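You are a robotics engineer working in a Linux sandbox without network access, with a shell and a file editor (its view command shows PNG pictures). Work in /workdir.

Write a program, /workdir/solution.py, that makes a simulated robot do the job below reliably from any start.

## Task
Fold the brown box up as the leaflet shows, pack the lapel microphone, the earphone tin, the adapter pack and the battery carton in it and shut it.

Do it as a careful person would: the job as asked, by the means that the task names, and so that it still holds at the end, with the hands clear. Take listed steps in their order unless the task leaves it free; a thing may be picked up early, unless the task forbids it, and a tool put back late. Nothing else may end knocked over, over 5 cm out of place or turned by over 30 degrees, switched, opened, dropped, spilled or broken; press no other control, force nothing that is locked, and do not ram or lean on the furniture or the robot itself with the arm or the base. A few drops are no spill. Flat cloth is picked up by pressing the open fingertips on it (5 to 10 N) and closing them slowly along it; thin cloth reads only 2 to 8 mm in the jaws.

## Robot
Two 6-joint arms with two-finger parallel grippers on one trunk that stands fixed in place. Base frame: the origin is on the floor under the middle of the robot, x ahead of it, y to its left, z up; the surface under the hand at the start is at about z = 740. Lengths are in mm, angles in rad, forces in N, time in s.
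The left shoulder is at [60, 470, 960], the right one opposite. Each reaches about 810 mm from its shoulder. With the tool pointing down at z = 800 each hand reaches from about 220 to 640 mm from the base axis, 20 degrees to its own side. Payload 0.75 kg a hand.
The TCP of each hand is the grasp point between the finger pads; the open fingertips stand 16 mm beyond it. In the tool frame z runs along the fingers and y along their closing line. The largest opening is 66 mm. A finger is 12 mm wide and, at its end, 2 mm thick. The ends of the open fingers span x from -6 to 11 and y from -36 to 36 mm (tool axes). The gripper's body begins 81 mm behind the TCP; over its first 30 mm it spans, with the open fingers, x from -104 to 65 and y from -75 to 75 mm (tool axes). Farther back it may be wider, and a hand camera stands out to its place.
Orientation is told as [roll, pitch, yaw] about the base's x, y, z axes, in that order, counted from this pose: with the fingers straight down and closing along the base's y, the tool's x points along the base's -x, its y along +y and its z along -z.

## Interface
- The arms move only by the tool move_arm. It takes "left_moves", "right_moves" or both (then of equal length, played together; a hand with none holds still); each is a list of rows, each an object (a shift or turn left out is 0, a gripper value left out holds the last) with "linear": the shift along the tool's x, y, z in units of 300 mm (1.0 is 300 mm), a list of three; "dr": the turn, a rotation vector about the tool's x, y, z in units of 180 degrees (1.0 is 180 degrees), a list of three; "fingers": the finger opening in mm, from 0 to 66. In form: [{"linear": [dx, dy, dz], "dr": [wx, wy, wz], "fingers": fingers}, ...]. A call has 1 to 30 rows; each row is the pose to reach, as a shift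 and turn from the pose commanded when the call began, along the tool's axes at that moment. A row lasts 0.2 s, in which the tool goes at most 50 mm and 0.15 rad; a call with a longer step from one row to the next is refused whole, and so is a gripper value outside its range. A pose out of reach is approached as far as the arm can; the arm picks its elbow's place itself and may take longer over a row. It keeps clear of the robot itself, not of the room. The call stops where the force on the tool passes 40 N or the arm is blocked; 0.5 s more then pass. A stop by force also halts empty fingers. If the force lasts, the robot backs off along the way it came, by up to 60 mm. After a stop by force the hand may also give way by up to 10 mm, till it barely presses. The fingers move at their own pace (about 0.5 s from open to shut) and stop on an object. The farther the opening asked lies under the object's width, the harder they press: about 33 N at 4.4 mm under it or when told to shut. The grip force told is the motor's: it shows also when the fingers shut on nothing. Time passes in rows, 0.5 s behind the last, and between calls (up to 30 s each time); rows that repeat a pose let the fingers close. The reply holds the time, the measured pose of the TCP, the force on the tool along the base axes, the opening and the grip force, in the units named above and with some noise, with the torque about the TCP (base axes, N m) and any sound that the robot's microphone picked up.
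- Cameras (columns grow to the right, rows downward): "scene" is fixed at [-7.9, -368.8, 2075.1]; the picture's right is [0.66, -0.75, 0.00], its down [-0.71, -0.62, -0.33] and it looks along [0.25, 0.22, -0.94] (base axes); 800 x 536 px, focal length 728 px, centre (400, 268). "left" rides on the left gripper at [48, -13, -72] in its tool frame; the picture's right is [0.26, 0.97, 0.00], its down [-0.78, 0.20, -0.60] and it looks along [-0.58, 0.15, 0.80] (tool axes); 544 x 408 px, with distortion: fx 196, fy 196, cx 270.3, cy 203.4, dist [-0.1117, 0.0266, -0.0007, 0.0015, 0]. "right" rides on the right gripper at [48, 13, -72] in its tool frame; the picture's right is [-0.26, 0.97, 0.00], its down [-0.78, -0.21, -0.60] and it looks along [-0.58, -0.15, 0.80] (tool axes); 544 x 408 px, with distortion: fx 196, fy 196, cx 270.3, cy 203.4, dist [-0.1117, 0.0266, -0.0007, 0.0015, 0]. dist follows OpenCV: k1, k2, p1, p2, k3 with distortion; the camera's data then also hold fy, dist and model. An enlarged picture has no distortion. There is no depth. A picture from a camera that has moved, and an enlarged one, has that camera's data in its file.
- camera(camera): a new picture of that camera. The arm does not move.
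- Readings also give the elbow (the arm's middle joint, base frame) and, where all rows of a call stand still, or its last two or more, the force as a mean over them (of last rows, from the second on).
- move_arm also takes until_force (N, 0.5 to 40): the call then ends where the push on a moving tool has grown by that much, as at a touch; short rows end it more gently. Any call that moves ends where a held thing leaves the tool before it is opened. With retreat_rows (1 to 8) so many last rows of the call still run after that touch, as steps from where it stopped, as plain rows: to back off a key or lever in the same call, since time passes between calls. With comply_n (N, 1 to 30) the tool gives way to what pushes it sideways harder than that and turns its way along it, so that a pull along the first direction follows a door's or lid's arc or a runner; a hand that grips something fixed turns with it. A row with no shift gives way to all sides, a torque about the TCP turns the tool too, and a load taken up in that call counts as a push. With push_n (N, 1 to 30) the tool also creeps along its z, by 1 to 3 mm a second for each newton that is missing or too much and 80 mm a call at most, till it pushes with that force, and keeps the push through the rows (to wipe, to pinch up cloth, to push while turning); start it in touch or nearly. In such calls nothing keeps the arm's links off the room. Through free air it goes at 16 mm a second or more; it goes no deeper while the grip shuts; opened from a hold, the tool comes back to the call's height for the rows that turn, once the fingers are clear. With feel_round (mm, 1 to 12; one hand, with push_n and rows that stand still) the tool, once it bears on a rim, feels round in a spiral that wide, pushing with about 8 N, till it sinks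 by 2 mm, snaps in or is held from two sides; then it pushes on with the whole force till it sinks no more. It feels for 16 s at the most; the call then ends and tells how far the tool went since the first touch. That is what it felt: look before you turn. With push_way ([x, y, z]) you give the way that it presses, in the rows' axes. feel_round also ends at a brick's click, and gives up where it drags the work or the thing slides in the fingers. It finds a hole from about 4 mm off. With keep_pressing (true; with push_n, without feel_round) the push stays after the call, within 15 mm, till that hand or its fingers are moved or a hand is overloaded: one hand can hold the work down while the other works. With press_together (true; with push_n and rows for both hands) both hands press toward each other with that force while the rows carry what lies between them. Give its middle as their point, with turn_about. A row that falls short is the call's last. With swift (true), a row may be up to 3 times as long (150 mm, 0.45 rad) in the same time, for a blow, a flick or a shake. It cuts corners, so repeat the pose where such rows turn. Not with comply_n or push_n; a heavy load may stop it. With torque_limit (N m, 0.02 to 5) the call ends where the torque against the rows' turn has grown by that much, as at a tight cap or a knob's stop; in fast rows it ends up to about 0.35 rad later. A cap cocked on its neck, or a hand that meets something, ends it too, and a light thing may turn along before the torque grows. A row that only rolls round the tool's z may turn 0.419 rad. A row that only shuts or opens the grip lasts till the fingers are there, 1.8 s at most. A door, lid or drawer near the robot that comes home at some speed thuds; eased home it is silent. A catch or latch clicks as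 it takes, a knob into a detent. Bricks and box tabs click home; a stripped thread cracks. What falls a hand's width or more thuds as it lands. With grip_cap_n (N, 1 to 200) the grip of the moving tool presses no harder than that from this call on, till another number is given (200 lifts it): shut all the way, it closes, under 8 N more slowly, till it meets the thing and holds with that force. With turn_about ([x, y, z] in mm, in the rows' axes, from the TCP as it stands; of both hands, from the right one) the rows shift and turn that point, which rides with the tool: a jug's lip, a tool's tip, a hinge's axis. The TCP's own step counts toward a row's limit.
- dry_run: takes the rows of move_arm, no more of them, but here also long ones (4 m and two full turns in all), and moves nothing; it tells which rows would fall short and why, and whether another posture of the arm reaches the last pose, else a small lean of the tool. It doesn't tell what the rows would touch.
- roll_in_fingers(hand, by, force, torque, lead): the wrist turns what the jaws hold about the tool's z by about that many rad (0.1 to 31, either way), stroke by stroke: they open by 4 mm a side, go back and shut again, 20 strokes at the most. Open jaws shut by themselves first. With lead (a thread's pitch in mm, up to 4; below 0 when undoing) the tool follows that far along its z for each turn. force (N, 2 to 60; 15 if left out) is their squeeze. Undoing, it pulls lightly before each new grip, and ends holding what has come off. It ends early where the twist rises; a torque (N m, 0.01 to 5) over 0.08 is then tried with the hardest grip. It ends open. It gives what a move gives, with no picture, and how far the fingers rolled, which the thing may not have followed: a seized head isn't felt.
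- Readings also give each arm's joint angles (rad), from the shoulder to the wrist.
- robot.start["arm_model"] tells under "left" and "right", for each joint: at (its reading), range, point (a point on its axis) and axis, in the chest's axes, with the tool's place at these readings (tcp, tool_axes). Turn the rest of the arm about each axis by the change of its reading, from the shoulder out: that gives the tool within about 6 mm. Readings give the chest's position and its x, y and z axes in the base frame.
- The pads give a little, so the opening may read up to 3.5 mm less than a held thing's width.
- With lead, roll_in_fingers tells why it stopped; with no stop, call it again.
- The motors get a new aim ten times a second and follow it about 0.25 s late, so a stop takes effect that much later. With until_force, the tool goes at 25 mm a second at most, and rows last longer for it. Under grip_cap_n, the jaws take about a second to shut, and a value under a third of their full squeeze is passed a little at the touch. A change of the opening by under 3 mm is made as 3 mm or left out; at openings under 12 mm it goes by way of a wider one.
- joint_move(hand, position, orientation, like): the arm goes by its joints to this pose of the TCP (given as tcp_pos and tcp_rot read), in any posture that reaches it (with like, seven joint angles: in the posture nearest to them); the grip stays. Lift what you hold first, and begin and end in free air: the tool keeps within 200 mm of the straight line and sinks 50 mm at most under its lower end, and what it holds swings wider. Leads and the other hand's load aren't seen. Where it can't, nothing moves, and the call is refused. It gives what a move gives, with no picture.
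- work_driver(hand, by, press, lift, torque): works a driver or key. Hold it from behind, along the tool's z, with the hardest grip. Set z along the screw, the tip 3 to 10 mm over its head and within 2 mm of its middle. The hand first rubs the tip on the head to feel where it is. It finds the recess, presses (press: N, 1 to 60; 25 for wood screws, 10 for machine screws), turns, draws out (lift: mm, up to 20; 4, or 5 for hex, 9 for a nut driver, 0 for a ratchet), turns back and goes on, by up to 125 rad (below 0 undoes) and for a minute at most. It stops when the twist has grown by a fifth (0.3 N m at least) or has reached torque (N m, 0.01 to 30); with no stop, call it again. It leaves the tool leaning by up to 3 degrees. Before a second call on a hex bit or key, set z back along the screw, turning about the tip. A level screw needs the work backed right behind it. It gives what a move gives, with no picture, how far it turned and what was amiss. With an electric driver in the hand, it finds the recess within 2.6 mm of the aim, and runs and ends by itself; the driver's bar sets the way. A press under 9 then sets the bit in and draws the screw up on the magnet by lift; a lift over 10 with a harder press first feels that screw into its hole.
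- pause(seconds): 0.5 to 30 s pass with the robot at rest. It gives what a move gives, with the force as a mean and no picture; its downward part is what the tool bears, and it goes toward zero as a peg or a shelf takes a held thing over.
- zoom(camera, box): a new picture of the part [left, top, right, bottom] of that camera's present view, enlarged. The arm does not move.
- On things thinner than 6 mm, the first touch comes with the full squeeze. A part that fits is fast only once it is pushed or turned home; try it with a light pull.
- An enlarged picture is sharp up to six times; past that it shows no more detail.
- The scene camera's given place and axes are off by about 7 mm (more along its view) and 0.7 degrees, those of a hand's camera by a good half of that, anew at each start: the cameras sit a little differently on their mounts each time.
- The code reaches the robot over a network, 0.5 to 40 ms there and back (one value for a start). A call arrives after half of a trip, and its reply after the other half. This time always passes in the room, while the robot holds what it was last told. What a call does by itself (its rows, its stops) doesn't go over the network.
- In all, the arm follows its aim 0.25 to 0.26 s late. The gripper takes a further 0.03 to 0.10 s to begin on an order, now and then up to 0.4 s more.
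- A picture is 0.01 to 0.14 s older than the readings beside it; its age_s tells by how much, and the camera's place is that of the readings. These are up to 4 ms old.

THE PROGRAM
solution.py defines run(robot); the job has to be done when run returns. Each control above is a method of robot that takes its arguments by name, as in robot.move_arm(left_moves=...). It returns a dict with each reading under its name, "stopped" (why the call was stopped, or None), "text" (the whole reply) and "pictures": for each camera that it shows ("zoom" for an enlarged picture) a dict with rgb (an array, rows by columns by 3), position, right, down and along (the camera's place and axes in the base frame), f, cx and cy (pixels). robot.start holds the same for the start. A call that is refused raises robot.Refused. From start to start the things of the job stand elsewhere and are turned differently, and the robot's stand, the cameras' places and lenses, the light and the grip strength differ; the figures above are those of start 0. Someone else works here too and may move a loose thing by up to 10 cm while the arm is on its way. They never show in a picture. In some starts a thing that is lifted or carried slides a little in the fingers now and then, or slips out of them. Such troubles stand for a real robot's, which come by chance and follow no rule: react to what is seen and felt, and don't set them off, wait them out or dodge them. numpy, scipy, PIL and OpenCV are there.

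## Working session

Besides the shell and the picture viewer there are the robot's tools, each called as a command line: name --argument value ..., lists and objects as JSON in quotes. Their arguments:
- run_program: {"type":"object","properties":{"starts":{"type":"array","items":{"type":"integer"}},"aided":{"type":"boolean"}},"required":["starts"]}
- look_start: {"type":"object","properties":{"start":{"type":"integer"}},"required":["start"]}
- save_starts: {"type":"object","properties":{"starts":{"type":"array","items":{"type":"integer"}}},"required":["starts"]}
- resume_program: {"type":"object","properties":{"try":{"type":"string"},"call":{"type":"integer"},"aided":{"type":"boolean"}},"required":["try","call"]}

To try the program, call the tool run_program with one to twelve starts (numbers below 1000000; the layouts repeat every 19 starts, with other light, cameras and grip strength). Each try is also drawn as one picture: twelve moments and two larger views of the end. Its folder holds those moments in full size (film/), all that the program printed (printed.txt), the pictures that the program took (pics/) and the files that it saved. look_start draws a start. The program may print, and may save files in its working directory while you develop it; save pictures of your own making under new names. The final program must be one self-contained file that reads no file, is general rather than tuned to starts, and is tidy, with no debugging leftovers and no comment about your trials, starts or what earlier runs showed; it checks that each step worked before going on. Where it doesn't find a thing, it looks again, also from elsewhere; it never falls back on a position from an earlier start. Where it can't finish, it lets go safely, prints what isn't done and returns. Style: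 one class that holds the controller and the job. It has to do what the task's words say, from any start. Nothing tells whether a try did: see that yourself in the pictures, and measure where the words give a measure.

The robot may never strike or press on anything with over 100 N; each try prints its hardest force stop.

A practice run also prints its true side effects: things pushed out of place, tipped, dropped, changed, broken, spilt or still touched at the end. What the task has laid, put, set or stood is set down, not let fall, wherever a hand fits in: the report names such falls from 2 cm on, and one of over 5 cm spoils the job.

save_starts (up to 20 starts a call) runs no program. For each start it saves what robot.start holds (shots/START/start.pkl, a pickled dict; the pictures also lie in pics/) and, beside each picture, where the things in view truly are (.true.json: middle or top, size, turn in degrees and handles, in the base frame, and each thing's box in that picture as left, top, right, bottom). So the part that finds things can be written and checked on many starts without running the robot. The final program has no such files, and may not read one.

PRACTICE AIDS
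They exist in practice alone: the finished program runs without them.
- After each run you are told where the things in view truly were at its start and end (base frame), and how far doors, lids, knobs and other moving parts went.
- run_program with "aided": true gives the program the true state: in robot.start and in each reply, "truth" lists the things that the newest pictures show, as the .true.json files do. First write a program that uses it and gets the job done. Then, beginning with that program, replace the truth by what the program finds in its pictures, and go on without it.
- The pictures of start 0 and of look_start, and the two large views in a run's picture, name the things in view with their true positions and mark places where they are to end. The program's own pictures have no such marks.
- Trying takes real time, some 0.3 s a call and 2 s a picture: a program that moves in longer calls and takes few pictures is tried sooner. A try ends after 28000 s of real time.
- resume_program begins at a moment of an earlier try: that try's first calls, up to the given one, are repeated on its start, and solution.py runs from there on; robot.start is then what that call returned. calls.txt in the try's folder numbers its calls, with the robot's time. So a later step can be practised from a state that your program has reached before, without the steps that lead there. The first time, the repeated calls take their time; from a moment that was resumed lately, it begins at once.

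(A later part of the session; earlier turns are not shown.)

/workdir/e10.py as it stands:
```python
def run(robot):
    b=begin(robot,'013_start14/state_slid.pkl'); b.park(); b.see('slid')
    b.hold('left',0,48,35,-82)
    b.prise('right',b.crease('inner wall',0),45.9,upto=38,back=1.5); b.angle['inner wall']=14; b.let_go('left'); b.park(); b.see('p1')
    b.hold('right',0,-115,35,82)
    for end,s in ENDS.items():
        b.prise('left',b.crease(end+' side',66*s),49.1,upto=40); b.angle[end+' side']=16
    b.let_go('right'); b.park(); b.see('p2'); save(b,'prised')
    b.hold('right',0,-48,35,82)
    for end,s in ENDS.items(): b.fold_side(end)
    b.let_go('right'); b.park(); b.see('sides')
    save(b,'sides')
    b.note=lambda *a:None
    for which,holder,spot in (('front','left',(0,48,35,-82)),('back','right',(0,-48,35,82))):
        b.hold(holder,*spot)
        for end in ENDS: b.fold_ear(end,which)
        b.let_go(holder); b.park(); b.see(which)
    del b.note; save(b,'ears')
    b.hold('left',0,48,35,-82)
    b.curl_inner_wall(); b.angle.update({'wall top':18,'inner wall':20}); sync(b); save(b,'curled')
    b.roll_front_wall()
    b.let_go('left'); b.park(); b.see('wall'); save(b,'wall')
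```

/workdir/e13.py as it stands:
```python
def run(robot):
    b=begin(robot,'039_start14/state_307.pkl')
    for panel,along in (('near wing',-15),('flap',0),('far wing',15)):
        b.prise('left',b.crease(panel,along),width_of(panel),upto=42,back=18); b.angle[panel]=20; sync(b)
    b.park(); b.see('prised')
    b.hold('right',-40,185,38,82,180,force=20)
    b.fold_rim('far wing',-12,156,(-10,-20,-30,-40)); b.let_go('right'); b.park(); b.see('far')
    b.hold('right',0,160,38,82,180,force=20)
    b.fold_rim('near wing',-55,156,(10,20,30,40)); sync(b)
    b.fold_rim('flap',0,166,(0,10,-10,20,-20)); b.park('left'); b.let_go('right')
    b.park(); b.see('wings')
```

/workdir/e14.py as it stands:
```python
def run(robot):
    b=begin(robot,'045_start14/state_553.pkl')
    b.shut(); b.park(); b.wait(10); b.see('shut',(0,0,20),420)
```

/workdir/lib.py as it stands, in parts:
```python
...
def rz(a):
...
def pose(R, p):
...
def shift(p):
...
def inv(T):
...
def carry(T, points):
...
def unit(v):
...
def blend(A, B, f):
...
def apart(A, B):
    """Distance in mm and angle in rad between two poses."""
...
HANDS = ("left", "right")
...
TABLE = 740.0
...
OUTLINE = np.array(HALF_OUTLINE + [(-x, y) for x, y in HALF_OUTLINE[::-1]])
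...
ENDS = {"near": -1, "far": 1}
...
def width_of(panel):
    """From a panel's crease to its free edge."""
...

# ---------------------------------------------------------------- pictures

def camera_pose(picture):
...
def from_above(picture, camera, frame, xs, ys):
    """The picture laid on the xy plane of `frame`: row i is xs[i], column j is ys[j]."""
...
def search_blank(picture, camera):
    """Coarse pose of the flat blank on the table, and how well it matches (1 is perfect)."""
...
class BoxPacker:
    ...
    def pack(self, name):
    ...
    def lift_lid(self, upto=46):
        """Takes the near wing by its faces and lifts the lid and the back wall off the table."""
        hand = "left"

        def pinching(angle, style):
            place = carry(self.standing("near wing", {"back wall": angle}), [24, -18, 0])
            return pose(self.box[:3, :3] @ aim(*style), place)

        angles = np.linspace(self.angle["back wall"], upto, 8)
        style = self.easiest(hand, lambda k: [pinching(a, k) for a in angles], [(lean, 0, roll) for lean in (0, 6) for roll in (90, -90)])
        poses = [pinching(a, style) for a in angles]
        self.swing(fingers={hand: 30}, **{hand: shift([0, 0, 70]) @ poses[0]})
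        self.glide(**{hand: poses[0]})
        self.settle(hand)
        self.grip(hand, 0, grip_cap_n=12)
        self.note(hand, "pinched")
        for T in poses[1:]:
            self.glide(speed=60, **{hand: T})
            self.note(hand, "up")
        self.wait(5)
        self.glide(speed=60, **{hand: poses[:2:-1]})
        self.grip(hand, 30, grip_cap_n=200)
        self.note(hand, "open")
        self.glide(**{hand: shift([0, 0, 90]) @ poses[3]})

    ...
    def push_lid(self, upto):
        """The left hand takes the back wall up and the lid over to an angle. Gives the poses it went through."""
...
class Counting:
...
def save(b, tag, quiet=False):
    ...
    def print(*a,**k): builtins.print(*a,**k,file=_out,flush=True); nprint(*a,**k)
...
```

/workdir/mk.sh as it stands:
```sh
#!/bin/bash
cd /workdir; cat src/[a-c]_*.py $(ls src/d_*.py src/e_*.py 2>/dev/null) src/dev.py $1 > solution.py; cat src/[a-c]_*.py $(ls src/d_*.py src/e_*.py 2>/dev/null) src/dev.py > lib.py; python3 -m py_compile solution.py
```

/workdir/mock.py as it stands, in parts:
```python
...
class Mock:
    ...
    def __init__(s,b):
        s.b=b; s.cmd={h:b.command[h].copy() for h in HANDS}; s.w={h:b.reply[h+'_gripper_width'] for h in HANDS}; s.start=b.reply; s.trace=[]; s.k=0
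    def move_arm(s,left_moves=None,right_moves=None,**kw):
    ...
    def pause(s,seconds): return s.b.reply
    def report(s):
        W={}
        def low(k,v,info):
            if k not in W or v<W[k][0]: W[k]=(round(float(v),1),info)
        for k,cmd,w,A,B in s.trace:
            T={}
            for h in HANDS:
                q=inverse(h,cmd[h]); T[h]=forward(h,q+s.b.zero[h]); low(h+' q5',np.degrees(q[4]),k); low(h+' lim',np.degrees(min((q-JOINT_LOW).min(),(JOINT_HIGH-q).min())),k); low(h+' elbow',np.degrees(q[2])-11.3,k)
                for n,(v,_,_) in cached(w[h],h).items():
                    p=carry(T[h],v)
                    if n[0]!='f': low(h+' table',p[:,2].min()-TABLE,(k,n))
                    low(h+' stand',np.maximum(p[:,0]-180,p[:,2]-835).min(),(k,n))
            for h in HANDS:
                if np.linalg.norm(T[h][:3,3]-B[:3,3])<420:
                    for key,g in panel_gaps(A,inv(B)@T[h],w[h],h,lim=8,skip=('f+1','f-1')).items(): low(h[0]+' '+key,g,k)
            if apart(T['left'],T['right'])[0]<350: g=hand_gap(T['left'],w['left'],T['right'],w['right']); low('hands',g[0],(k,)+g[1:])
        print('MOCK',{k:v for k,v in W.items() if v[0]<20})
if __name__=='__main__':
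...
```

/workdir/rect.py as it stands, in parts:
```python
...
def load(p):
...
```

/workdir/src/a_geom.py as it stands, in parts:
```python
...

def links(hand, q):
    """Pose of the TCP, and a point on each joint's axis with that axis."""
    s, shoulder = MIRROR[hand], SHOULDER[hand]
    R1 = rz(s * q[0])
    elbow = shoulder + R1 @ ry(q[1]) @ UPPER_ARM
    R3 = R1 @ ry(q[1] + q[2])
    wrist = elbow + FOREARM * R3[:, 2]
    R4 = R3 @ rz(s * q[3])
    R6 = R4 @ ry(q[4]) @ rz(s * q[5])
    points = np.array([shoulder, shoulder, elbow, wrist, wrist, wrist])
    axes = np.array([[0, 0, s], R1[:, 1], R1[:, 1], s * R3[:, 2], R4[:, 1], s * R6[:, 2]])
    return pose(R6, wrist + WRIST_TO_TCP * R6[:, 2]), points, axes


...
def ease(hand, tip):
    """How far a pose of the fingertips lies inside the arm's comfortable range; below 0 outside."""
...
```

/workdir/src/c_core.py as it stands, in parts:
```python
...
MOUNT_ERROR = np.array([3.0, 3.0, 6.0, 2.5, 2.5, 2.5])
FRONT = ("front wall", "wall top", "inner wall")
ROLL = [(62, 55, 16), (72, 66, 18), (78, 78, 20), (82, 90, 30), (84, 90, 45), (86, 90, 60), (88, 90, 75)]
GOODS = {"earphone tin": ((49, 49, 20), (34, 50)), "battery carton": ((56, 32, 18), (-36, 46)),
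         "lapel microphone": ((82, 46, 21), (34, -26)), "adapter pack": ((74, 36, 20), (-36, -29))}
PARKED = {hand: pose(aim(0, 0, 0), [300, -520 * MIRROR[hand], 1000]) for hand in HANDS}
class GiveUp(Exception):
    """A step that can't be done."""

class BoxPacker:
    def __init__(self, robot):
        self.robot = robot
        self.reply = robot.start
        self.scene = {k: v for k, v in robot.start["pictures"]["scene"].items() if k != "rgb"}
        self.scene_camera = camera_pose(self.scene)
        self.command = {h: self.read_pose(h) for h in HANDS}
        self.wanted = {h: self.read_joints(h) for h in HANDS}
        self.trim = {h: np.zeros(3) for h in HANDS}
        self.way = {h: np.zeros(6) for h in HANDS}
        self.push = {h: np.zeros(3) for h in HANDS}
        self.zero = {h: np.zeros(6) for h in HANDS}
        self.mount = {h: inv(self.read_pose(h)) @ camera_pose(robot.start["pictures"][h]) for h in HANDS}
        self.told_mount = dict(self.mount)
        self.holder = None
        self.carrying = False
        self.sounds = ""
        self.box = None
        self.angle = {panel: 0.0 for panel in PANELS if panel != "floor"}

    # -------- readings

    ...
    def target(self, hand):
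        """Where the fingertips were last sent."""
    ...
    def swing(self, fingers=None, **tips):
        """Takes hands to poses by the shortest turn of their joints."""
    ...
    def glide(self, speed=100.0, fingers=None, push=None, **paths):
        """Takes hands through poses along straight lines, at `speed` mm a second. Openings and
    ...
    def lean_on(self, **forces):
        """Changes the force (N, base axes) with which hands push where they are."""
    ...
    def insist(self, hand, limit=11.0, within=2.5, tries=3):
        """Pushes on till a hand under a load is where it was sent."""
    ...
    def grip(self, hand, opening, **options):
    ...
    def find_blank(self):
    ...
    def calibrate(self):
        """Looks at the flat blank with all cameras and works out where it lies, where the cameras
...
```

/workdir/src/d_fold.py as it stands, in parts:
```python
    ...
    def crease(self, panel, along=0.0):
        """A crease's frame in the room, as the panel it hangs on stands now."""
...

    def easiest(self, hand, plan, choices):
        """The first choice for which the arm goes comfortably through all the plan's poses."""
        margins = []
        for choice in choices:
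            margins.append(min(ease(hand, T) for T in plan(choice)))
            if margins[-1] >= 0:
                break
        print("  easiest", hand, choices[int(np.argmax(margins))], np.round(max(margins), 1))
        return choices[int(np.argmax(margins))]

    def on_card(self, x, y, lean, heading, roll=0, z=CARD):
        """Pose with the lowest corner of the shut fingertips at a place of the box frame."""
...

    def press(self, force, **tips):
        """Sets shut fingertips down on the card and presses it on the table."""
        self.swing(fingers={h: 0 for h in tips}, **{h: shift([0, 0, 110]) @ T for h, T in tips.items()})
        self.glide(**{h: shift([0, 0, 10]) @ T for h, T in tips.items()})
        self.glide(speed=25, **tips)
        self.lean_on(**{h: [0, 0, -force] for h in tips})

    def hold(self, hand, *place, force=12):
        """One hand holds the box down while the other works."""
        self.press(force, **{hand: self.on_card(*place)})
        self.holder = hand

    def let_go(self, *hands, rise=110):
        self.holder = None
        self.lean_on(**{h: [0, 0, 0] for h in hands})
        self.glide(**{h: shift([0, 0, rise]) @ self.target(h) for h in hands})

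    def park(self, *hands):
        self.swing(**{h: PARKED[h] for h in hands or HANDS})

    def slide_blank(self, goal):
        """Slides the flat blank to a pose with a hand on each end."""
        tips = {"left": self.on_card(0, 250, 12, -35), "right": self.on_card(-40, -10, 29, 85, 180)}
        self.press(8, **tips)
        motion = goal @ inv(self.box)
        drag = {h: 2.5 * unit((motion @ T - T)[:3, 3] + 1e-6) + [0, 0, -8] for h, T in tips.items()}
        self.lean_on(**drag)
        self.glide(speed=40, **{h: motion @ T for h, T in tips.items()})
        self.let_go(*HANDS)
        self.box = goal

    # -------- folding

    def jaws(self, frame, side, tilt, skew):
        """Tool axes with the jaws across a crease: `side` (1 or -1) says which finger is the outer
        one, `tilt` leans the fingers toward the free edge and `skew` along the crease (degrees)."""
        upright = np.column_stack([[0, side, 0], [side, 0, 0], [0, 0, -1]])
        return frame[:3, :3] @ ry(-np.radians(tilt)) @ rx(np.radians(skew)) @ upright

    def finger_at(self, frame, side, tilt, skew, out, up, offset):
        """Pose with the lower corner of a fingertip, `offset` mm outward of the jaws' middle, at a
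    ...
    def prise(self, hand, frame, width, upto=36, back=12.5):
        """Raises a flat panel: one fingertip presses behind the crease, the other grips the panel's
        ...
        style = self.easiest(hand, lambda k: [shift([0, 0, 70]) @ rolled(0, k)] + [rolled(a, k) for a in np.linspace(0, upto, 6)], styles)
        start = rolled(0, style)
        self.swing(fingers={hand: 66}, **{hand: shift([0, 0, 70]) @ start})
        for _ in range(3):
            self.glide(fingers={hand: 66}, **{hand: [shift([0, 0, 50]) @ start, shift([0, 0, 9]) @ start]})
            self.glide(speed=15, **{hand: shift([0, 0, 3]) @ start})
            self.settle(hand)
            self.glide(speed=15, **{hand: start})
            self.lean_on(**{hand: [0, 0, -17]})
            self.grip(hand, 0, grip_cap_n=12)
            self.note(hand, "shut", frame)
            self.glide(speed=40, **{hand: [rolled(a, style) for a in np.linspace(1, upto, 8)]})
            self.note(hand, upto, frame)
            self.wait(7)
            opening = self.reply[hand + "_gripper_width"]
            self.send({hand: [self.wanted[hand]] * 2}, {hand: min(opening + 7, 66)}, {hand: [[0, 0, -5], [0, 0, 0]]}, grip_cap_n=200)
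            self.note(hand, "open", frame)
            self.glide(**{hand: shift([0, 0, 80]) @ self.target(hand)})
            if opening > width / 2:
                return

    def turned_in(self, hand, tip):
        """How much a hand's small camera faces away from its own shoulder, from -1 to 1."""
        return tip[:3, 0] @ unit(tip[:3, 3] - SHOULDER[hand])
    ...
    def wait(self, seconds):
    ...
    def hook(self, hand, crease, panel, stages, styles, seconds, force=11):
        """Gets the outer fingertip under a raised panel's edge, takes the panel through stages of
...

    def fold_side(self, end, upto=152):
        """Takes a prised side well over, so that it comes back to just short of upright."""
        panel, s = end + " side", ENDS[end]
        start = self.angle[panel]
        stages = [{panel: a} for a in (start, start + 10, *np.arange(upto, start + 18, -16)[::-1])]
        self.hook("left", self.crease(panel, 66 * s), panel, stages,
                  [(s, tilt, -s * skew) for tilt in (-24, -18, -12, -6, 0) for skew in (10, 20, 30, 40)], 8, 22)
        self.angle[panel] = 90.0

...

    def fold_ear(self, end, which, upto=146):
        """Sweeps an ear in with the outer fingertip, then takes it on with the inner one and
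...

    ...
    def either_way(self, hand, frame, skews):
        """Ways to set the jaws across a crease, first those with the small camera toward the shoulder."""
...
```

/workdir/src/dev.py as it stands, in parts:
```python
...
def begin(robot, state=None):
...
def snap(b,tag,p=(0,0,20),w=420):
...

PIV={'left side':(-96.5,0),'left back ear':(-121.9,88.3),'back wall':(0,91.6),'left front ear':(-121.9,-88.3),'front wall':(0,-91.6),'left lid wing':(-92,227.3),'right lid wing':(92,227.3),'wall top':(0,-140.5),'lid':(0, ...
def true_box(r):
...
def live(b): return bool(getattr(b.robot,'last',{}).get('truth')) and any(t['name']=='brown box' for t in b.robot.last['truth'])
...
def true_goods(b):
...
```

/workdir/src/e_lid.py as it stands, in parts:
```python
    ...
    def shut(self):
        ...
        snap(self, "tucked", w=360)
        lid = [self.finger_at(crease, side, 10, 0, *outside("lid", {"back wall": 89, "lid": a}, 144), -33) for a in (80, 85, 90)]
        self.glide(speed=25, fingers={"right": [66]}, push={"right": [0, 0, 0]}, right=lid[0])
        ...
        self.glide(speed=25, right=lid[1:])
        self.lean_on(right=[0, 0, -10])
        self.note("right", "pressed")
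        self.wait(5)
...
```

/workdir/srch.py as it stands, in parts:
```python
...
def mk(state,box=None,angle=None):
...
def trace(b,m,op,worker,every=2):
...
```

View /workdir/tmp/a.png

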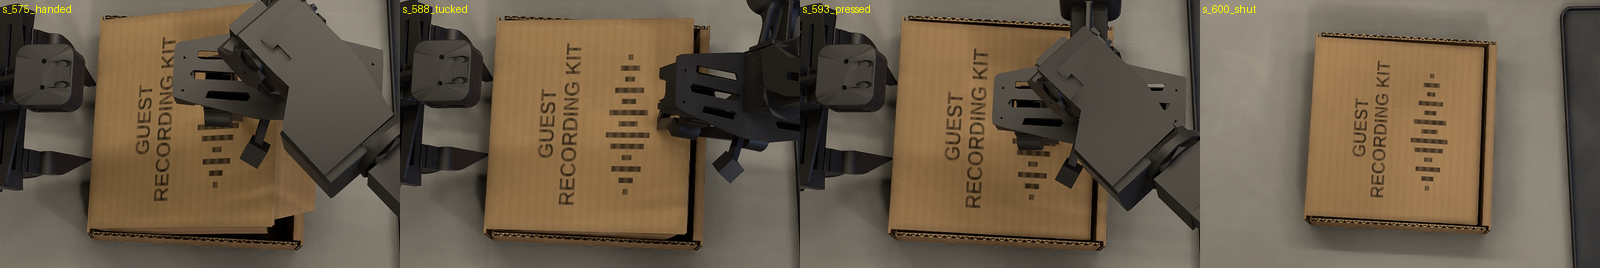

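```bash
cd /workdir && cat > an13.py <<'E'
from lib import *
ims=[]
for s in range(19):
    st=pickle.load(open(f'shots/{s}/start.pkl','rb')); p=st['pictures']['scene']
    top=from_above(p,camera_pose(p),shift([0,0,TABLE]),np.arange(900,100,-4.),np.arange(520,-520,-4.))
    top=top.copy(); cv2.putText(top,str(s),(3,14),0,0.5,(255,255,0)); ims.append(top)
ims.append(ims[0]*0)
Image.fromarray(np.vstack([np.hstack(ims[i:i+5]) for i in range(0,20,5)])).save('tmp/a.png')
E
python3 an13.py
```

```text
(no output)
```

View /workdir/tmp/a.png

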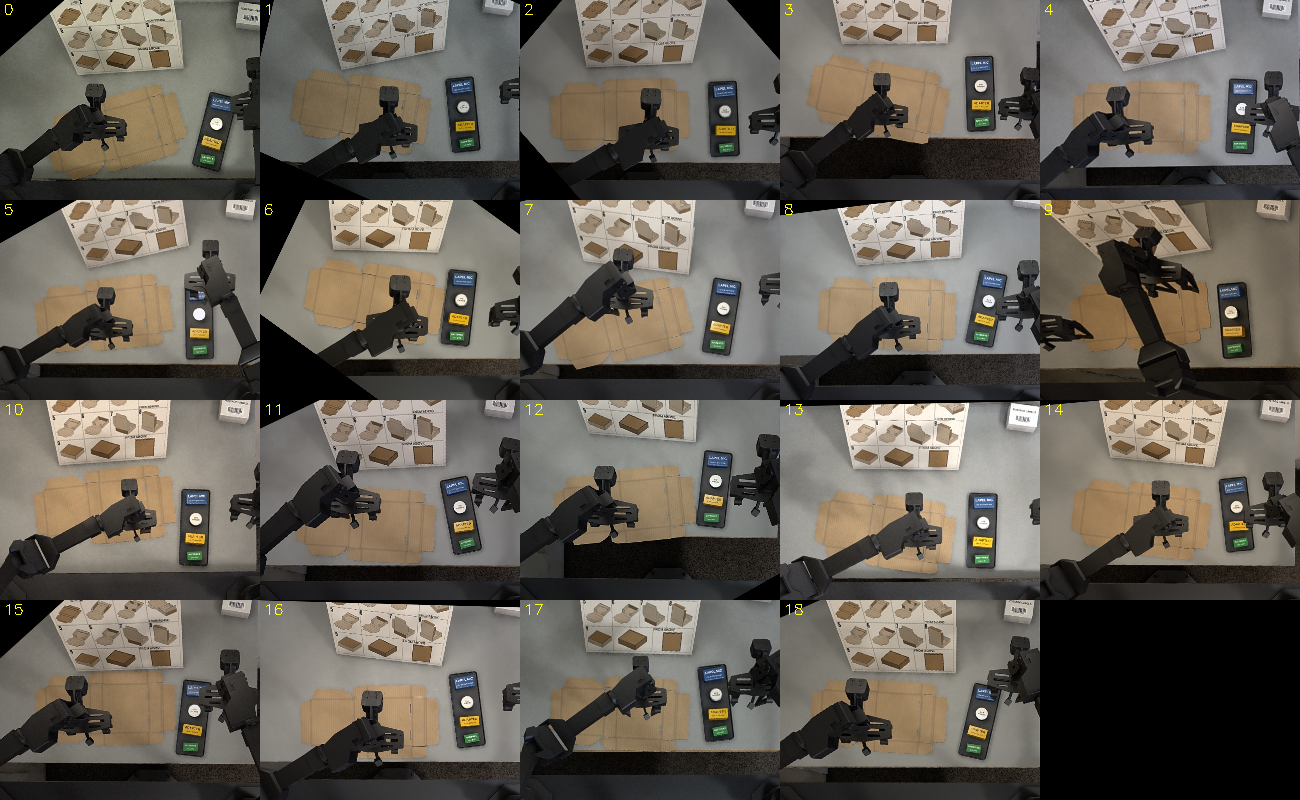

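```bash
cd /workdir && cat >> src/b_blank.py <<'E'

def free_strip(picture, camera, box):
    """Where the table begins in front of the flat blank and where the leaflet's stand begins behind it (base x)."""
    cell = 2.0
    xs, ys = np.arange(120, 900, cell), np.arange(-420, 420, cell)
    light = np.log(from_above(picture, camera, shift([0, 0, TABLE]), xs, ys).mean(2) + 12)
    blank = np.zeros(light.shape, np.uint8)
    corners = carry(box, np.c_[OUTLINE, 0 * OUTLINE[:, 0]])
    cv2.fillPoly(blank, [np.round((corners[:, 1::-1] - [ys[0], xs[0]]) / cell).astype(np.int32)], 1)
    rise = gaussian_filter(light, (1, 3), order=(1, 0)) * (cv2.dilate(blank, np.ones((7, 7), np.uint8)) == 0)

    def lines(image, starts, span, slopes):
        y = np.arange(*span, 6.0)
        x = starts[:, None, None] + np.outer(slopes, y)
        return map_coordinates(image, [(x - xs[0]) / cell, (0 * x + y - ys[0]) / cell], order=1)

    starts = np.arange(160, box[0, 3] - 60, cell)
    edge = starts[lines(rise, starts, (-410, 410), np.linspace(-0.04, 0.04, 9)).mean(2).max(1).argmax()]
    starts, slopes = np.arange(box[0, 3] + 130, 820, cell), np.linspace(-0.36, 0.36, 73)
    strength = np.percentile(lines(abs(rise), starts, (-120, 170), slopes), 35, axis=2)
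    first = np.argmax(strength.max(1) > 0.4 * strength.max())
    i, j = np.unravel_index(strength[first:first + 5].argmax(), (5, len(slopes)))
    return edge, (starts[first + i], slopes[j])
E
./mk.sh e14.py; cat > an13.py <<'E'
from lib import *
import json
ims=[]
for s in range(19):
    st=pickle.load(open(f'shots/{s}/start.pkl','rb')); p=st['pictures']['scene']; C=camera_pose(p)
    box,m=search_blank(p,C); e,(f,k)=free_strip(p,C,box)
    top=from_above(p,C,shift([0,0,TABLE]),np.arange(900,100,-4.),np.arange(520,-520,-4.)).copy()
    P=lambda x,y:(int((520-y)/4),int((900-x)/4))
    cv2.line(top,P(e,500),P(e,300),(255,0,0)); cv2.line(top,P(e,-500),P(e,-380),(255,0,0)); cv2.line(top,P(f+k*400,400),P(f+k*200,200),(255,0,0));cv2.line(top,P(f-k*200,-200),P(f-k*100,-100),(255,0,0))
    cv2.putText(top,str(s),(3,14),0,0.5,(255,255,0)); ims.append(top); print(s,box[:2,3].round(),e,f,round(k,2),'foot@160',round(f+160*k),'room',round(f+160*k-e))
ims.append(ims[0]*0)
Image.fromarray(np.vstack([np.hstack(ims[i:i+5]) for i in range(0,20,5)])).save('tmp/a.png')
p=pickle.load(open('shots/0/start.pkl','rb'))['pictures']['scene']; C=camera_pose(p)
ray=lambda u,v:C[:3,:3]@np.array([(u-p['cx'])/p['f'],(v-p['cy'])/p['f'],1])
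on=lambda u,v:C[:3,3]+ray(u,v)*(742-C[2,3])/ray(u,v)[2]
A,B=on(387,100),on(572,215); n=unit(B-A); r=ray(632,84); T=C[:3,3]+r*((B-C[:3,3])@n)/(r@n); print(A,B,T,np.degrees(np.arctan2(np.hypot(*(T-B)[:2]),(T-B)[2])))
E
python3 an13.py
```

```text
0 [388. -16.] 188.0 616.0 -0.07 foot@160 605 room 417
1 [444.  40.] 254.0 662.0 -0.2 foot@160 630 room 376
2 [440.  44.] 250.0 642.0 -0.04 foot@160 636 room 386
3 [492.  52.] 348.0 728.0 0.0 foot@160 728 room 380
4 [432.  36.] 236.0 660.0 -0.23 foot@160 623 room 387
5 [448.  28.] 244.0 666.0 -0.23 foot@160 629 room 385
6 [484. -16.] 264.0 698.0 0.03 foot@160 703 room 439
7 [424.  40.] 240.0 624.0 0.13 foot@160 645 room 405
8 [448.  12.] 282.0 656.0 -0.07 foot@160 645 room 363
9 [456.  40.] 230.0 678.0 -0.15 foot@160 654 room 424
10 [484.  24.] 212.0 662.0 -0.07 foot@160 651 room 439
11 [400.  20.] 236.0 628.0 -0.05 foot@160 620 room 384
12 [484.  20.] 358.0 748.0 0.08 foot@160 761 room 403
13 [364.  24.] 188.0 624.0 0.01 foot@160 626 room 438
14 [420.  40.] 240.0 650.0 0.09 foot@160 664 room 424
15 [468.  20.] 248.0 624.0 -0.04 foot@160 618 room 370
16 [416.   4.] 254.0 662.0 0.11 foot@160 680 room 426
17 [440.  44.] 294.0 688.0 0.03 foot@160 693 room 399
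18 [432.  48.] 232.0 612.0 0.02 foot@160 615 room 383
[606.22 208.58 742.  ] [ 652.62 -243.48  742.  ] [ 505.75 -258.55 1382.14] 12.988469701408675
```

View /workdir/tmp/a.png

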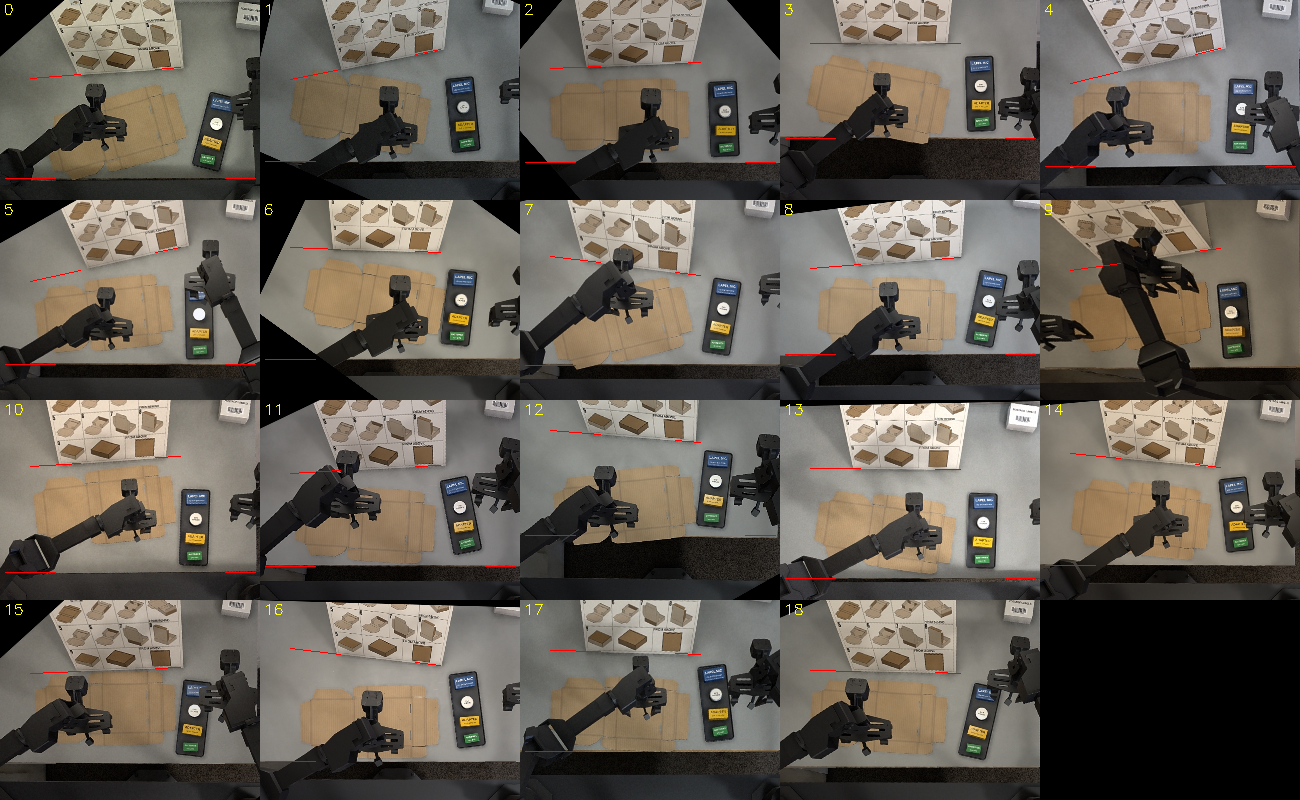

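```bash
cd /workdir && python3 - <<'E'
from lib import *
for s in (13,):
    p=pickle.load(open(f'shots/{s}/start.pkl','rb'))['pictures']['scene']; Image.fromarray(p['rgb']).save('tmp/a.png'); print(p['position'])
E
```

```text
[ 120.7  -12.4 1801.3]
```

View /workdir/tmp/a.png

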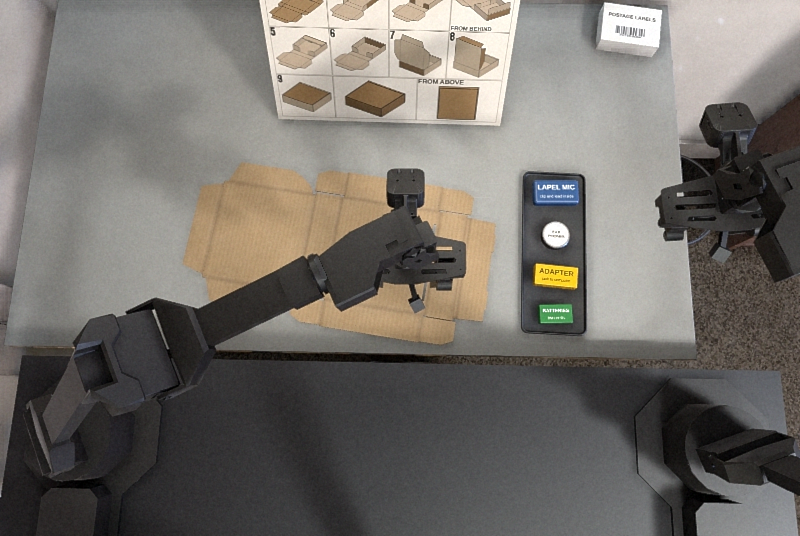

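```bash
cd /workdir && python3 - <<'E'
from lib import *
p=pickle.load(open('shots/13/start.pkl','rb'))['pictures']['scene']; C=camera_pose(p)
ray=lambda u,v:C[:3,:3]@np.array([(u-p['cx'])/p['f'],(v-p['cy'])/p['f'],1])
d=unit(np.cross(np.cross(ray(278,119),ray(260,0)),np.cross(ray(501,125),ray(520,0)))); print(d,np.degrees(np.arccos(abs(d[2]))))
E
```

```text
[-0.54  0.   -0.84] 32.61906878761214
```

```bash
cd /workdir && python3 - <<'E'
s=open('src/d_fold.py').read()
a=s.index('    def press(self'); b=s.index('    # -------- folding')
s=s[:a]+'''    def press(self, force, **tips):
        """Sets shut fingertips down on the card and presses it on the table."""
        self.swing(fingers={h: 0 for h in tips}, **{h: shift([0, 0, 110]) @ T for h, T in tips.items()})
        self.check_box()
        self.glide(**{h: shift([0, 0, 10]) @ T for h, T in tips.items()})
        self.glide(speed=25, **tips)
        self.lean_on(**{h: [0, 0, -force] for h in tips})
        self.check_box()

    def hold(self, hand, x, y, lean, heading, roll=0, force=12):
        """One hand holds the box down while the other works."""
        def plan(style):
            return [shift([0, 0, z]) @ self.on_card(x, y, *style, roll) for z in (0, 110)]

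        styles = [(lean + more, heading - turn * np.sign(heading)) for more in (0, 3, 6, 9) for turn in (0, 8, 16)]
        self.press(force, **{hand: plan(self.easiest(hand, plan, styles))[0]})
        self.holder = hand

    def let_go(self, *hands):
        """Lifts hands off the box, once the others are out of the way, and parks them."""
        for other in set(HANDS) - set(hands):
            self.park(other)
        self.holder = None
        self.lean_on(**{h: [0, 0, 0] for h in hands})
        self.glide(**{h: shift([0, 0, 110]) @ self.target(h) for h in hands})
        self.park()

    def park(self, *hands):
        self.swing(**{h: PARKED[h] for h in hands or HANDS})

    def slide(self, goal):
        """Slides the box to a pose with one hand on its lid and one on its floor."""
        motion, tips = goal @ inv(self.box), {}
        for hand, x, y, heading, roll in [("left", 0, 250, -45, 0), ("right", -30, -10, 75, 180)]:
            def plan(lean):
                return [shift([0, 0, z]) @ M @ self.on_card(x, y, lean, heading, roll) for M in (np.eye(4), motion) for z in (0, 110)]

            tips[hand] = plan(self.easiest(hand, plan, range(12, 40, 3)))[0]
        self.press(9, **tips)
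        self.lean_on(**{h: 3 * unit((motion @ T - T)[:3, 3] + 1e-6) + [0, 0, -9] for h, T in tips.items()})
        self.glide(speed=40, **{h: [blend(self.box, goal, f) @ inv(self.box) @ T for f in (0.5, 1)] for h, T in tips.items()})
        self.box = goal
        self.let_go(*HANDS)

'''+s[b:]
s=s.replace('self.lean_on(**{hand: [0, 0, -17]})\n            self.grip(hand, 0, grip_cap_n=12)','self.lean_on(**{hand: [0, 0, -20]})\n            self.grip(hand, 0, grip_cap_n=13)')
s=s.replace('''            if opening > width / 2:
                return
''','''            if opening > width / 2:
                return True
            self.check_box()
        return False
''')
a=s.index('    def fold_side('); b=s.index('    def fold_ear(')
s=s[:a]+'''    def fold_over(self, panel, along, upto, styles):
        """Takes a raised panel so far over that it comes back to the angle wanted."""
        start = self.angle[panel]
        stages = [{panel: a} for a in (start, start + 10, *np.arange(upto, start + 18, -16)[::-1])]
        self.hook("left", self.crease(panel, along), panel, stages, styles, 8, 22)
        self.angle[panel] = 0.63 * (upto - 9)

'''+s[b:]
open('src/d_fold.py','w').write(s)
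s=open('src/c_core.py').read()
s=s.replace('''class BoxPacker:''','''class Upset(Exception):
    """Something is not as the step under way took it to be."""


class BoxPacker:''')
open('src/c_core.py','w').write(s)
E
cat > src/f_job.py <<'E'

    # -------- the steps

    def prise_front(self):
        self.hold("left", 0, 48, 35, -82)
        if self.prise("right", self.crease("wall top"), 52.8, upto=32, back=8):
            self.angle.update({"wall top": 2.0, "inner wall": 7.0})
        self.let_go("left")

    def prise_side(self, end):
        panel = end + " side"
        self.hold("right", 0, -115, 35, 82)
        if self.prise("left", self.crease(panel, 66 * ENDS[end]), width_of(panel), upto=40):
            self.angle[panel] = 16.0
        self.let_go("right")

    def fold_side(self, end):
        s = ENDS[end]
        self.hold("right", 0, -48, 35, 82, force=16)
        self.fold_over(end + " side", 66 * s, 152, [(s, tilt, -s * skew) for tilt in (-24, -18, -12, -6, 0) for skew in (10, 20, 30, 40)])
        self.let_go("right")

    def turn_ear_in(self, end, which):
        holder, s = ("left", 1) if which == "front" else ("right", -1)
        self.hold(holder, 0, 48 * s, 35, -82 * s)
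        self.fold_ear(end, which)
        self.let_go(holder)

    def fold_front(self, move):
        self.hold("left", -10, 48, 35, -82, force=16)
        move()
        self.let_go("left")

    def prise_rim(self, panel):
        self.hold("right", -20, -10, 32, 85, 180)
        if self.prise("left", self.crease(panel, {"near wing": -15, "far wing": 15, "flap": 0}[panel]), width_of(panel), upto=42, back=15):
            self.angle[panel] = 18.0
        self.let_go("right")

    def fold_rim(self, panel):
        spot, along, upto, skews = {"far wing": ((-40, 185), -12, 160, (-10, -20, -30, -40)),
                                    "near wing": ((0, 160), -55, 160, (10, 20, 30, 40)),
                                    "flap": ((0, 160), 0, 100, (0, 10, -10, 20, -20))}[panel]
        self.hold("right", *spot, 38, 82, 180, force=22)
        ways = self.either_way("left", self.crease(panel, along), skews)
        self.fold_over(panel, along, upto, [(side, tilt, skew) for tilt in (-24, -18, -12) for side, skew in ways])
        self.let_go("right")

    def raise_lid(self):
        self.hold("right", -20, -10, 32, 85, 180, force=14)
        self.lift_lid(56)
        self.angle["back wall"] = 19.0
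        self.let_go("right")

    def raise_back_wall(self):
        self.hold("right", -20, -10, 32, 85, 180, force=14)
        poses = self.push_lid(12)
        self.wait(4)
        self.glide(left=poses[:1:-1] + [shift([0, 60, 30]) @ poses[2]])
        self.angle["back wall"] = 37.0
        self.let_go("right")

    def until(self, done, step, what, tries=3, place=None):
        """Repeats a step, with a look after each go, till it has worked."""
        for _ in range(tries):
            if done():
                return
            if place is not None:
                self.bring_to(place, 22, 6)
            print("STEP", what, self.robot.n)
            try:
                step()
            except Upset as why:
                print("  upset:", why)
                self.back_off()
            self.see(what.replace(" ", "_"))
        if not done():
            raise GiveUp(what)

    def bring_to(self, place, mm, degrees):
        def there():
            return np.less(apart(self.box, place), (mm, np.radians(degrees))).all()

        if not there():
            self.until(lambda: np.less(apart(self.box, place), (12, 0.06)).all(), lambda: self.slide(place), "slide the box", 4)

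    def back_off(self):
        self.holder = None
        self.lean_on(**{h: [0, 0, 0] for h in HANDS})
        self.glide(**{h: shift([0, 0, max(TABLE + 130 - self.target(h)[2, 3], 0)]) @ self.target(h) for h in HANDS})
        self.park()

    def fold_tray(self, place):
        angle = self.angle
        self.bring_to(place, 12, 3.5)
        self.until(lambda: angle["inner wall"] + angle["wall top"] > 4, self.prise_front, "lift the front edge", place=place)
        for end in ENDS:
            self.until(lambda: angle[end + " side"] > 9, lambda: self.prise_side(end), f"lift the {end} side", place=place)
        for end in ENDS:
            self.until(lambda: angle[end + " side"] > 82, lambda: self.fold_side(end), f"fold the {end} side", place=place)
        for which in ("front", "back"):
            for end in ENDS:
                self.until(lambda: angle[f"{end} {which} ear"] > 75, lambda: self.turn_ear_in(end, which), f"fold the {end} {which} ear", place=place)
        self.until(lambda: angle["front wall"] > 40 and angle["wall top"] > 25, lambda: self.fold_front(self.raise_front_wall), "raise the front wall", place=place)
        self.until(lambda: sum(angle[p] for p in FRONT) > 260, lambda: self.fold_front(self.roll_front_wall), "lock the front wall", place=place)

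    def fold_lid(self, place):
        angle = self.angle
        self.bring_to(place, 12, 3.5)
        for panel in ("near wing", "far wing", "flap"):
            self.until(lambda: angle[panel] > 9, lambda: self.prise_rim(panel), f"lift the {panel}", place=place)
        for panel, least in (("far wing", 87), ("near wing", 87), ("flap", 48)):
            self.until(lambda: angle[panel] > least, lambda: self.fold_rim(panel), f"fold the {panel}", place=place)
        self.until(lambda: angle["back wall"] > 12, self.raise_lid, "lift the lid", place=place)
        self.until(lambda: angle["back wall"] > 30, self.raise_back_wall, "raise the back wall")

    def places(self):
        edge, (foot, slope) = free_strip(self.robot.camera(camera="scene")["pictures"]["scene"], self.scene_camera, self.box)
        x = max(min(430, foot + 160 * slope - 190), edge + 108)
        print("edge", edge, "foot", foot, slope, "x", x)
        return shift([x, 90, TABLE]), shift([x, -45, TABLE])
E
sed -i 's#src/d_\*.py src/e_\*.py#src/[d-g]_*.py#g' mk.sh; cat mk.sh
cat >> src/dev.py <<'E'
def true_check(b):
    if isinstance(b.robot._r,tuple(globals().get('MOCKS',()))): return
    r=b.robot.last
    if not live(b): r=b.robot.camera(camera='scene')
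    B=b.C@true_box(r); d,a=apart(B,b.box)
    if d>8 or a>0.07: raise Upset(f'the box has moved by {d:.0f}')
BoxPacker.check_box=true_check
E
python3 - <<'E'
s=open('/workdir/mock.py').read()
s=s.replace("low(h+' stand',","low(h+' easel',((getattr(s,'foot',900)-p[:,0]+0.62*(p[:,2]-TABLE))*0.85).min(),(k,n)); low(h+' stand',")
s=s.replace("    def report(s):","    def report(s,tag='MOCK',lim=20):").replace("print('MOCK',{k:v for k,v in W.items() if v[0]<20})","print(tag,{k:v for k,v in W.items() if v[0]<lim})")
open('/workdir/mock.py','w').write(s)
E
cat > mockall.py <<'E'
"""whole job in the mock for a place: python3 mockall.py x foot [yA yB yaw]"""
from srch import *
import sys
x,foot=float(sys.argv[1]),float(sys.argv[2]); yA,yB,yaw=[float(v) for v in (sys.argv[3:6] or (90,-45,0))]; only=sys.argv[6:] 
lib.snap=lambda *a,**k:None
b,m=mk('013_start14/state_slid.pkl',pose(rz(np.radians(yaw)),[x,yA,740]),{}); m.foot=foot; b.zero={h:np.zeros(6) for h in HANDS}; b.park()
gr=BoxPacker.grip
def do(name,f,after={}):
    m.trace=[]
    if only and not any(o in name for o in only): b.angle.update(after); return
    with contextlib.redirect_stdout(io.StringIO()) as o:
        try: f()
        except GiveUp as e: print('easiest GIVEUP',e,'-99'); b.holder=None; b.park()
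    m.trace=m.trace[::2]; b.angle.update(after)
    m.report(name+' '+' '.join(l.strip()[8:].replace(' ','') for l in o.getvalue().split('\n') if 'easiest' in l and float(l.split()[-1])<0),8)
pr=BoxPacker.prise; BoxPacker.wait=lambda b,s:b.reply.update({h+'_gripper_width':50 for h in HANDS}) 
do('prise front',b.prise_front,{'wall top':2,'inner wall':7})
for e in ENDS: do('prise '+e+' side',lambda:b.prise_side(e),{e+' side':16})
for e in ENDS: do('fold '+e+' side',lambda:b.fold_side(e),{e+' side':89})
for w in ('front','back'):
    for e in ENDS: do(f'{e} {w} ear',lambda:b.turn_ear_in(e,w),{f'{e} {w} ear':86})
do('raise front',lambda:b.fold_front(b.raise_front_wall),dict(zip(FRONT,(52,39,10))))
do('roll front',lambda:b.fold_front(b.roll_front_wall),dict(zip(FRONT,(89.5,80,99))))
B=pose(rz(np.radians(yaw)),[x,yB,740]); do('slide',lambda:b.slide(B)); b.box=B
for p in ('near wing','far wing','flap'): do('prise '+p,lambda:b.prise_rim(p),{p:18})
for p in ('far wing','near wing','flap'): do('fold '+p,lambda:b.fold_rim(p),{p:60 if p=='flap' else 92})
do('lift lid',b.raise_lid,{'back wall':19}); do('back wall',b.raise_back_wall,{'back wall':37})
do('shut',b.shut)
E
./mk.sh e14.py; (python3 mockall.py 415 605 > tmp/m1.txt 2>&1 &  python3 mockall.py 466 750 > tmp/m2.txt 2>&1; wait); cat tmp/m1.txt; echo; cat tmp/m2.txt
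```

```text
#!/bin/bash
cd /workdir; cat src/[a-c]_*.py $(ls src/[d-g]_*.py 2>/dev/null) src/dev.py $1 > solution.py; cat src/[a-c]_*.py $(ls src/[d-g]_*.py 2>/dev/null) src/dev.py > lib.py; python3 -m py_compile solution.py
Traceback (most recent call last):
  File "/workdir/mockall.py", line 6, in <module>
    b,m=mk('013_start14/state_slid.pkl',pose(rz(np.radians(yaw)),[x,yA,740]),{}); m.foot=foot; b.zero={h:np.zeros(6) for h in HANDS}; b.park()
                                                                                                                                      ~~~~~~^^
  File "/workdir/lib.py", line 699, in park
    self.swing(**{h: PARKED[h] for h in hands or HANDS})
    ~~~~~~~~~~^^^^^^^^^^^^^^^^^^^^^^^^^^^^^^^^^^^^^^^^^^
  File "/workdir/lib.py", line 512, in swing
    self.trim.update({h: np.zeros(3) for h in tips})
    ^^^^^^^^^
AttributeError: 'BoxPacker' object has no attribute 'trim'

Traceback (most recent call last):
  File "/workdir/mockall.py", line 6, in <module>
    b,m=mk('013_start14/state_slid.pkl',pose(rz(np.radians(yaw)),[x,yA,740]),{}); m.foot=foot; b.zero={h:np.zeros(6) for h in HANDS}; b.park()
                                                                                                                                      ~~~~~~^^
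  File "/workdir/lib.py", line 699, in park
    self.swing(**{h: PARKED[h] for h in hands or HANDS})
    ~~~~~~~~~~^^^^^^^^^^^^^^^^^^^^^^^^^^^^^^^^^^^^^^^^^^
  File "/workdir/lib.py", line 512, in swing
    self.trim.update({h: np.zeros(3) for h in tips})
    ^^^^^^^^^
AttributeError: 'BoxPacker' object has no attribute 'trim'
```

```bash
cd /workdir && sed -i "s#013_start14/state_slid.pkl#045_start14/state_553.pkl#" mockall.py; export OMP_NUM_THREADS=1; (python3 mockall.py 415 605 > tmp/m1.txt 2>&1 &  python3 mockall.py 466 750 > tmp/m2.txt 2>&1; wait); cat tmp/m1.txt | tr -d "'"; echo; cat tmp/m2.txt | tr -d "'"
```

```text
prise front  {}
prise near side  {}
prise far side  {}
fold near side  {left stand: (0.2, (59, rail))}
fold far side  {left lim: (7.9, 82)}
near front ear  {}
far front ear  {}
near back ear  {}
far back ear  {}
raise front  {}
roll front  {r inner wall/rail: (-3.1, 206)}
slide  {}
prise near wing  {}
prise far wing  {}
prise flap  {}
fold far wing  {left lim: (7.1, 283), right lim: (7.1, 297), r near side/d405: (7.2, 279)}
fold near wing  {}
fold flap  {}
lift lid  {}
back wall  {}
shut  {l flap/cam: (3.3, 385)}

prise front  {}
prise near side  {}
prise far side  {left lim: (7.5, 45)}
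fold near side  {}
fold far side  {left lim: (7.1, 82)}
near front ear  {}
far front ear  {right lim: (6.0, 121)}
near back ear  {}
far back ear  {}
raise front  {}
roll front right(-1,15)-0.3 {r inner wall/rail: (-3.1, 206)}
slide  {}
prise near wing  {}
prise far wing  {}
prise flap  {}
fold far wing right(47,np.int64(66))-0.7 left(-1,-12,-40)-1.1 {left lim: (6.1, 284), right lim: (6.2, 298), r near side/d405: (-22.2, 280), r near back ear/d405: (-4.8, 280), r floor/d405: (5.9, 280)}
fold near wing right(47,np.int64(66))-1.4 {right lim: (5.5, 306), r near side/d405: (2.1, 305), r floor/d405: (5.8, 306), r near back ear/rail: (5.9, 306)}
fold flap right(47,np.int64(66))-1.4 {right lim: (5.5, 331), r near side/d405: (2.1, 330), r floor/d405: (5.8, 331), r near back ear/rail: (5.9, 331)}
lift lid  {}
back wall  {}
shut  {l flap/cam: (-1.2, 387)}
```

```bash
cd /workdir && python3 - <<'E'
s=open('src/a_geom.py').read()
s=s.replace('''

def links(hand, q):''','''HAND = np.array([[x, s * y, z] for s in (-1, 1) for x, y, z in      # corners of the rail and the cameras, from the fingertips
                 [(-25, 76, -90), (20, 76, -90), (-25, 76, -115), (20, 76, -115), (-107, 25, -119), (-107, 25, -144),
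                  (-65, 25, -162), (63, 25, -84), (63, 25, -109)]])
STAND = (180.0, 835.0)                 # x and z of the front top edge of the robot's own stand


def links(hand, q):''',1)
open('src/a_geom.py','w').write(s)
s=open('src/d_fold.py').read()
s=s.replace('''    def easiest(self, hand, plan, choices):
        """The first choice for which the arm goes comfortably through all the plan's poses."""''','''    def room(self, tip):
        """How far a hand's body is from the table, the robot's stand and the leaflet, which leans back."""
        x, y, z = carry(tip, HAND).T
        foot, slope = self.leaflet
        return min((z - TABLE).min(), np.maximum(x - STAND[0], z - STAND[1]).min(), (foot + slope * y + 0.55 * (z - TABLE) - x).min())

    def easiest(self, hand, plan, choices):
        """The first choice for which the arm goes comfortably and clear through all the plan's poses."""''')
s=s.replace("margins.append(min(ease(hand, T) for T in plan(choice)))","margins.append(min(min(ease(hand, T), self.room(T) - 10) for T in plan(choice)))")
s=s.replace("for turn in (0, 8, 16)]","for turn in (0, 8)]").replace("for more in (0, 3, 6, 9)","for more in (0, 2, 4, 6)")
open('src/d_fold.py','w').write(s)
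s=open('src/c_core.py').read()
s=s.replace("        self.box = None\n","        self.box = None\n        self.leaflet = None\n        self.goods = {}\n")
open('src/c_core.py','w').write(s)
s=open('src/f_job.py').read()
a=s.index('    def places(self)')
s=s[:a]+'''    def places(self):
        """Where the box is to lie for folding its tray, for folding its lid and for packing."""
        edge, self.leaflet = free_strip(self.robot.camera(camera="scene")["pictures"]["scene"], self.scene_camera, self.box)
        x = max(min(430, self.leaflet[0] + 160 * self.leaflet[1] - 185), edge + 80)
        print("edge", edge, "foot", self.leaflet, "x", x)
        return shift([x, 90, TABLE]), shift([x, -55, TABLE]), shift([max(x, edge + 105), -55, TABLE])

    def job(self):
        self.find_blank()
        self.calibrate()
        self.see("flat")
        first, second, last = self.places()
        self.fold_tray(first)
        self.fold_lid(second, last)
        true_goods(self)
        for name in GOODS:
            true_goods(self)
            self.pack(name)
            self.park()
        true_goods(self)
        self.see("packed")
        self.until(lambda: self.angle["lid"] > 85 and self.angle["back wall"] > 82, self.shut, "shut the lid")
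'''
s=s.replace("def fold_lid(self, place):","def fold_lid(self, place, last):").replace('''        self.until(lambda: angle["back wall"] > 12, self.raise_lid, "lift the lid", place=place)''','''        self.bring_to(last, 15, 5)
        self.until(lambda: angle["back wall"] > 12, self.raise_lid, "lift the lid")''')
open('src/f_job.py','w').write(s)
s=open('src/e_lid.py').read()
s=s.replace('''        self.lean_on(right=[0, 0, -10])
''','''        self.insist("right", 12, 1.5)
''').replace('for a in (80, 85, 90)]','for a in (80, 85, 91.5)]').replace('''        self.let_go(*HANDS)
''','''        self.angle.update({"back wall": 88.0, "lid": 92.0, "flap": 87.0})
        self.let_go(*HANDS)
''')
s='\n'.join(l for l in s.split('\n') if 'snap(' not in l)
open('src/e_lid.py','w').write(s)
s=open('src/dev.py').read()
s+="\nBoxPacker.leaflet=(650,0.09)\n"
open('src/dev.py','w').write(s)
E
sed -i 's/m.foot=foot;/m.foot=foot; b.leaflet=(foot,0);/' mockall.py
cat > e15.py <<'E'
def run(robot):
    b=begin(robot)
    try: b.job()
    except GiveUp as e:
        print('GIVEUP',e,b.robot.n); b.back_off()
E
./mk.sh e15.py; export OMP_NUM_THREADS=1; (python3 mockall.py 420 605 90 -55 0 > tmp/m1.txt 2>&1 &  python3 mockall.py 445 750 90 -50 0 > tmp/m2.txt 2>&1; wait); cat tmp/m1.txt | tr -d "'" | grep -v ' {}'; echo; cat tmp/m2.txt | tr -d "'"| grep -v ' {}'
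```

```text
far front ear  {right lim: (7.7, 127)}
roll front  {r inner wall/rail: (-3.1, 207)}
fold far wing  {left lim: (7.2, 284), r near side/d405: (7.2, 281)}
fold near wing  {right lim: (7.9, 321)}
fold flap  {right lim: (7.9, 340)}
shut  {l flap/cam: (3.3, 382), r lid/cam: (4.3, 403), r flap/cam: (4.6, 403)}

fold far side  {left lim: (7.5, 82)}
far front ear  {right lim: (7.1, 126)}
roll front  {r inner wall/rail: (-3.1, 206)}
slide  {right lim: (7.6, 221)}
fold far wing  {right lim: (7.3, 298), r near side/d405: (-11.1, 280), r near back ear/d405: (3.5, 280)}
fold near wing  {right lim: (7.2, 322), r near back ear/rail: (7.5, 305)}
fold flap  {right lim: (7.2, 341), r near back ear/rail: (7.5, 328)}
shut  {l flap/cam: (-1.2, 383), r lid/cam: (4.3, 403), r flap/cam: (4.6, 403)}
```

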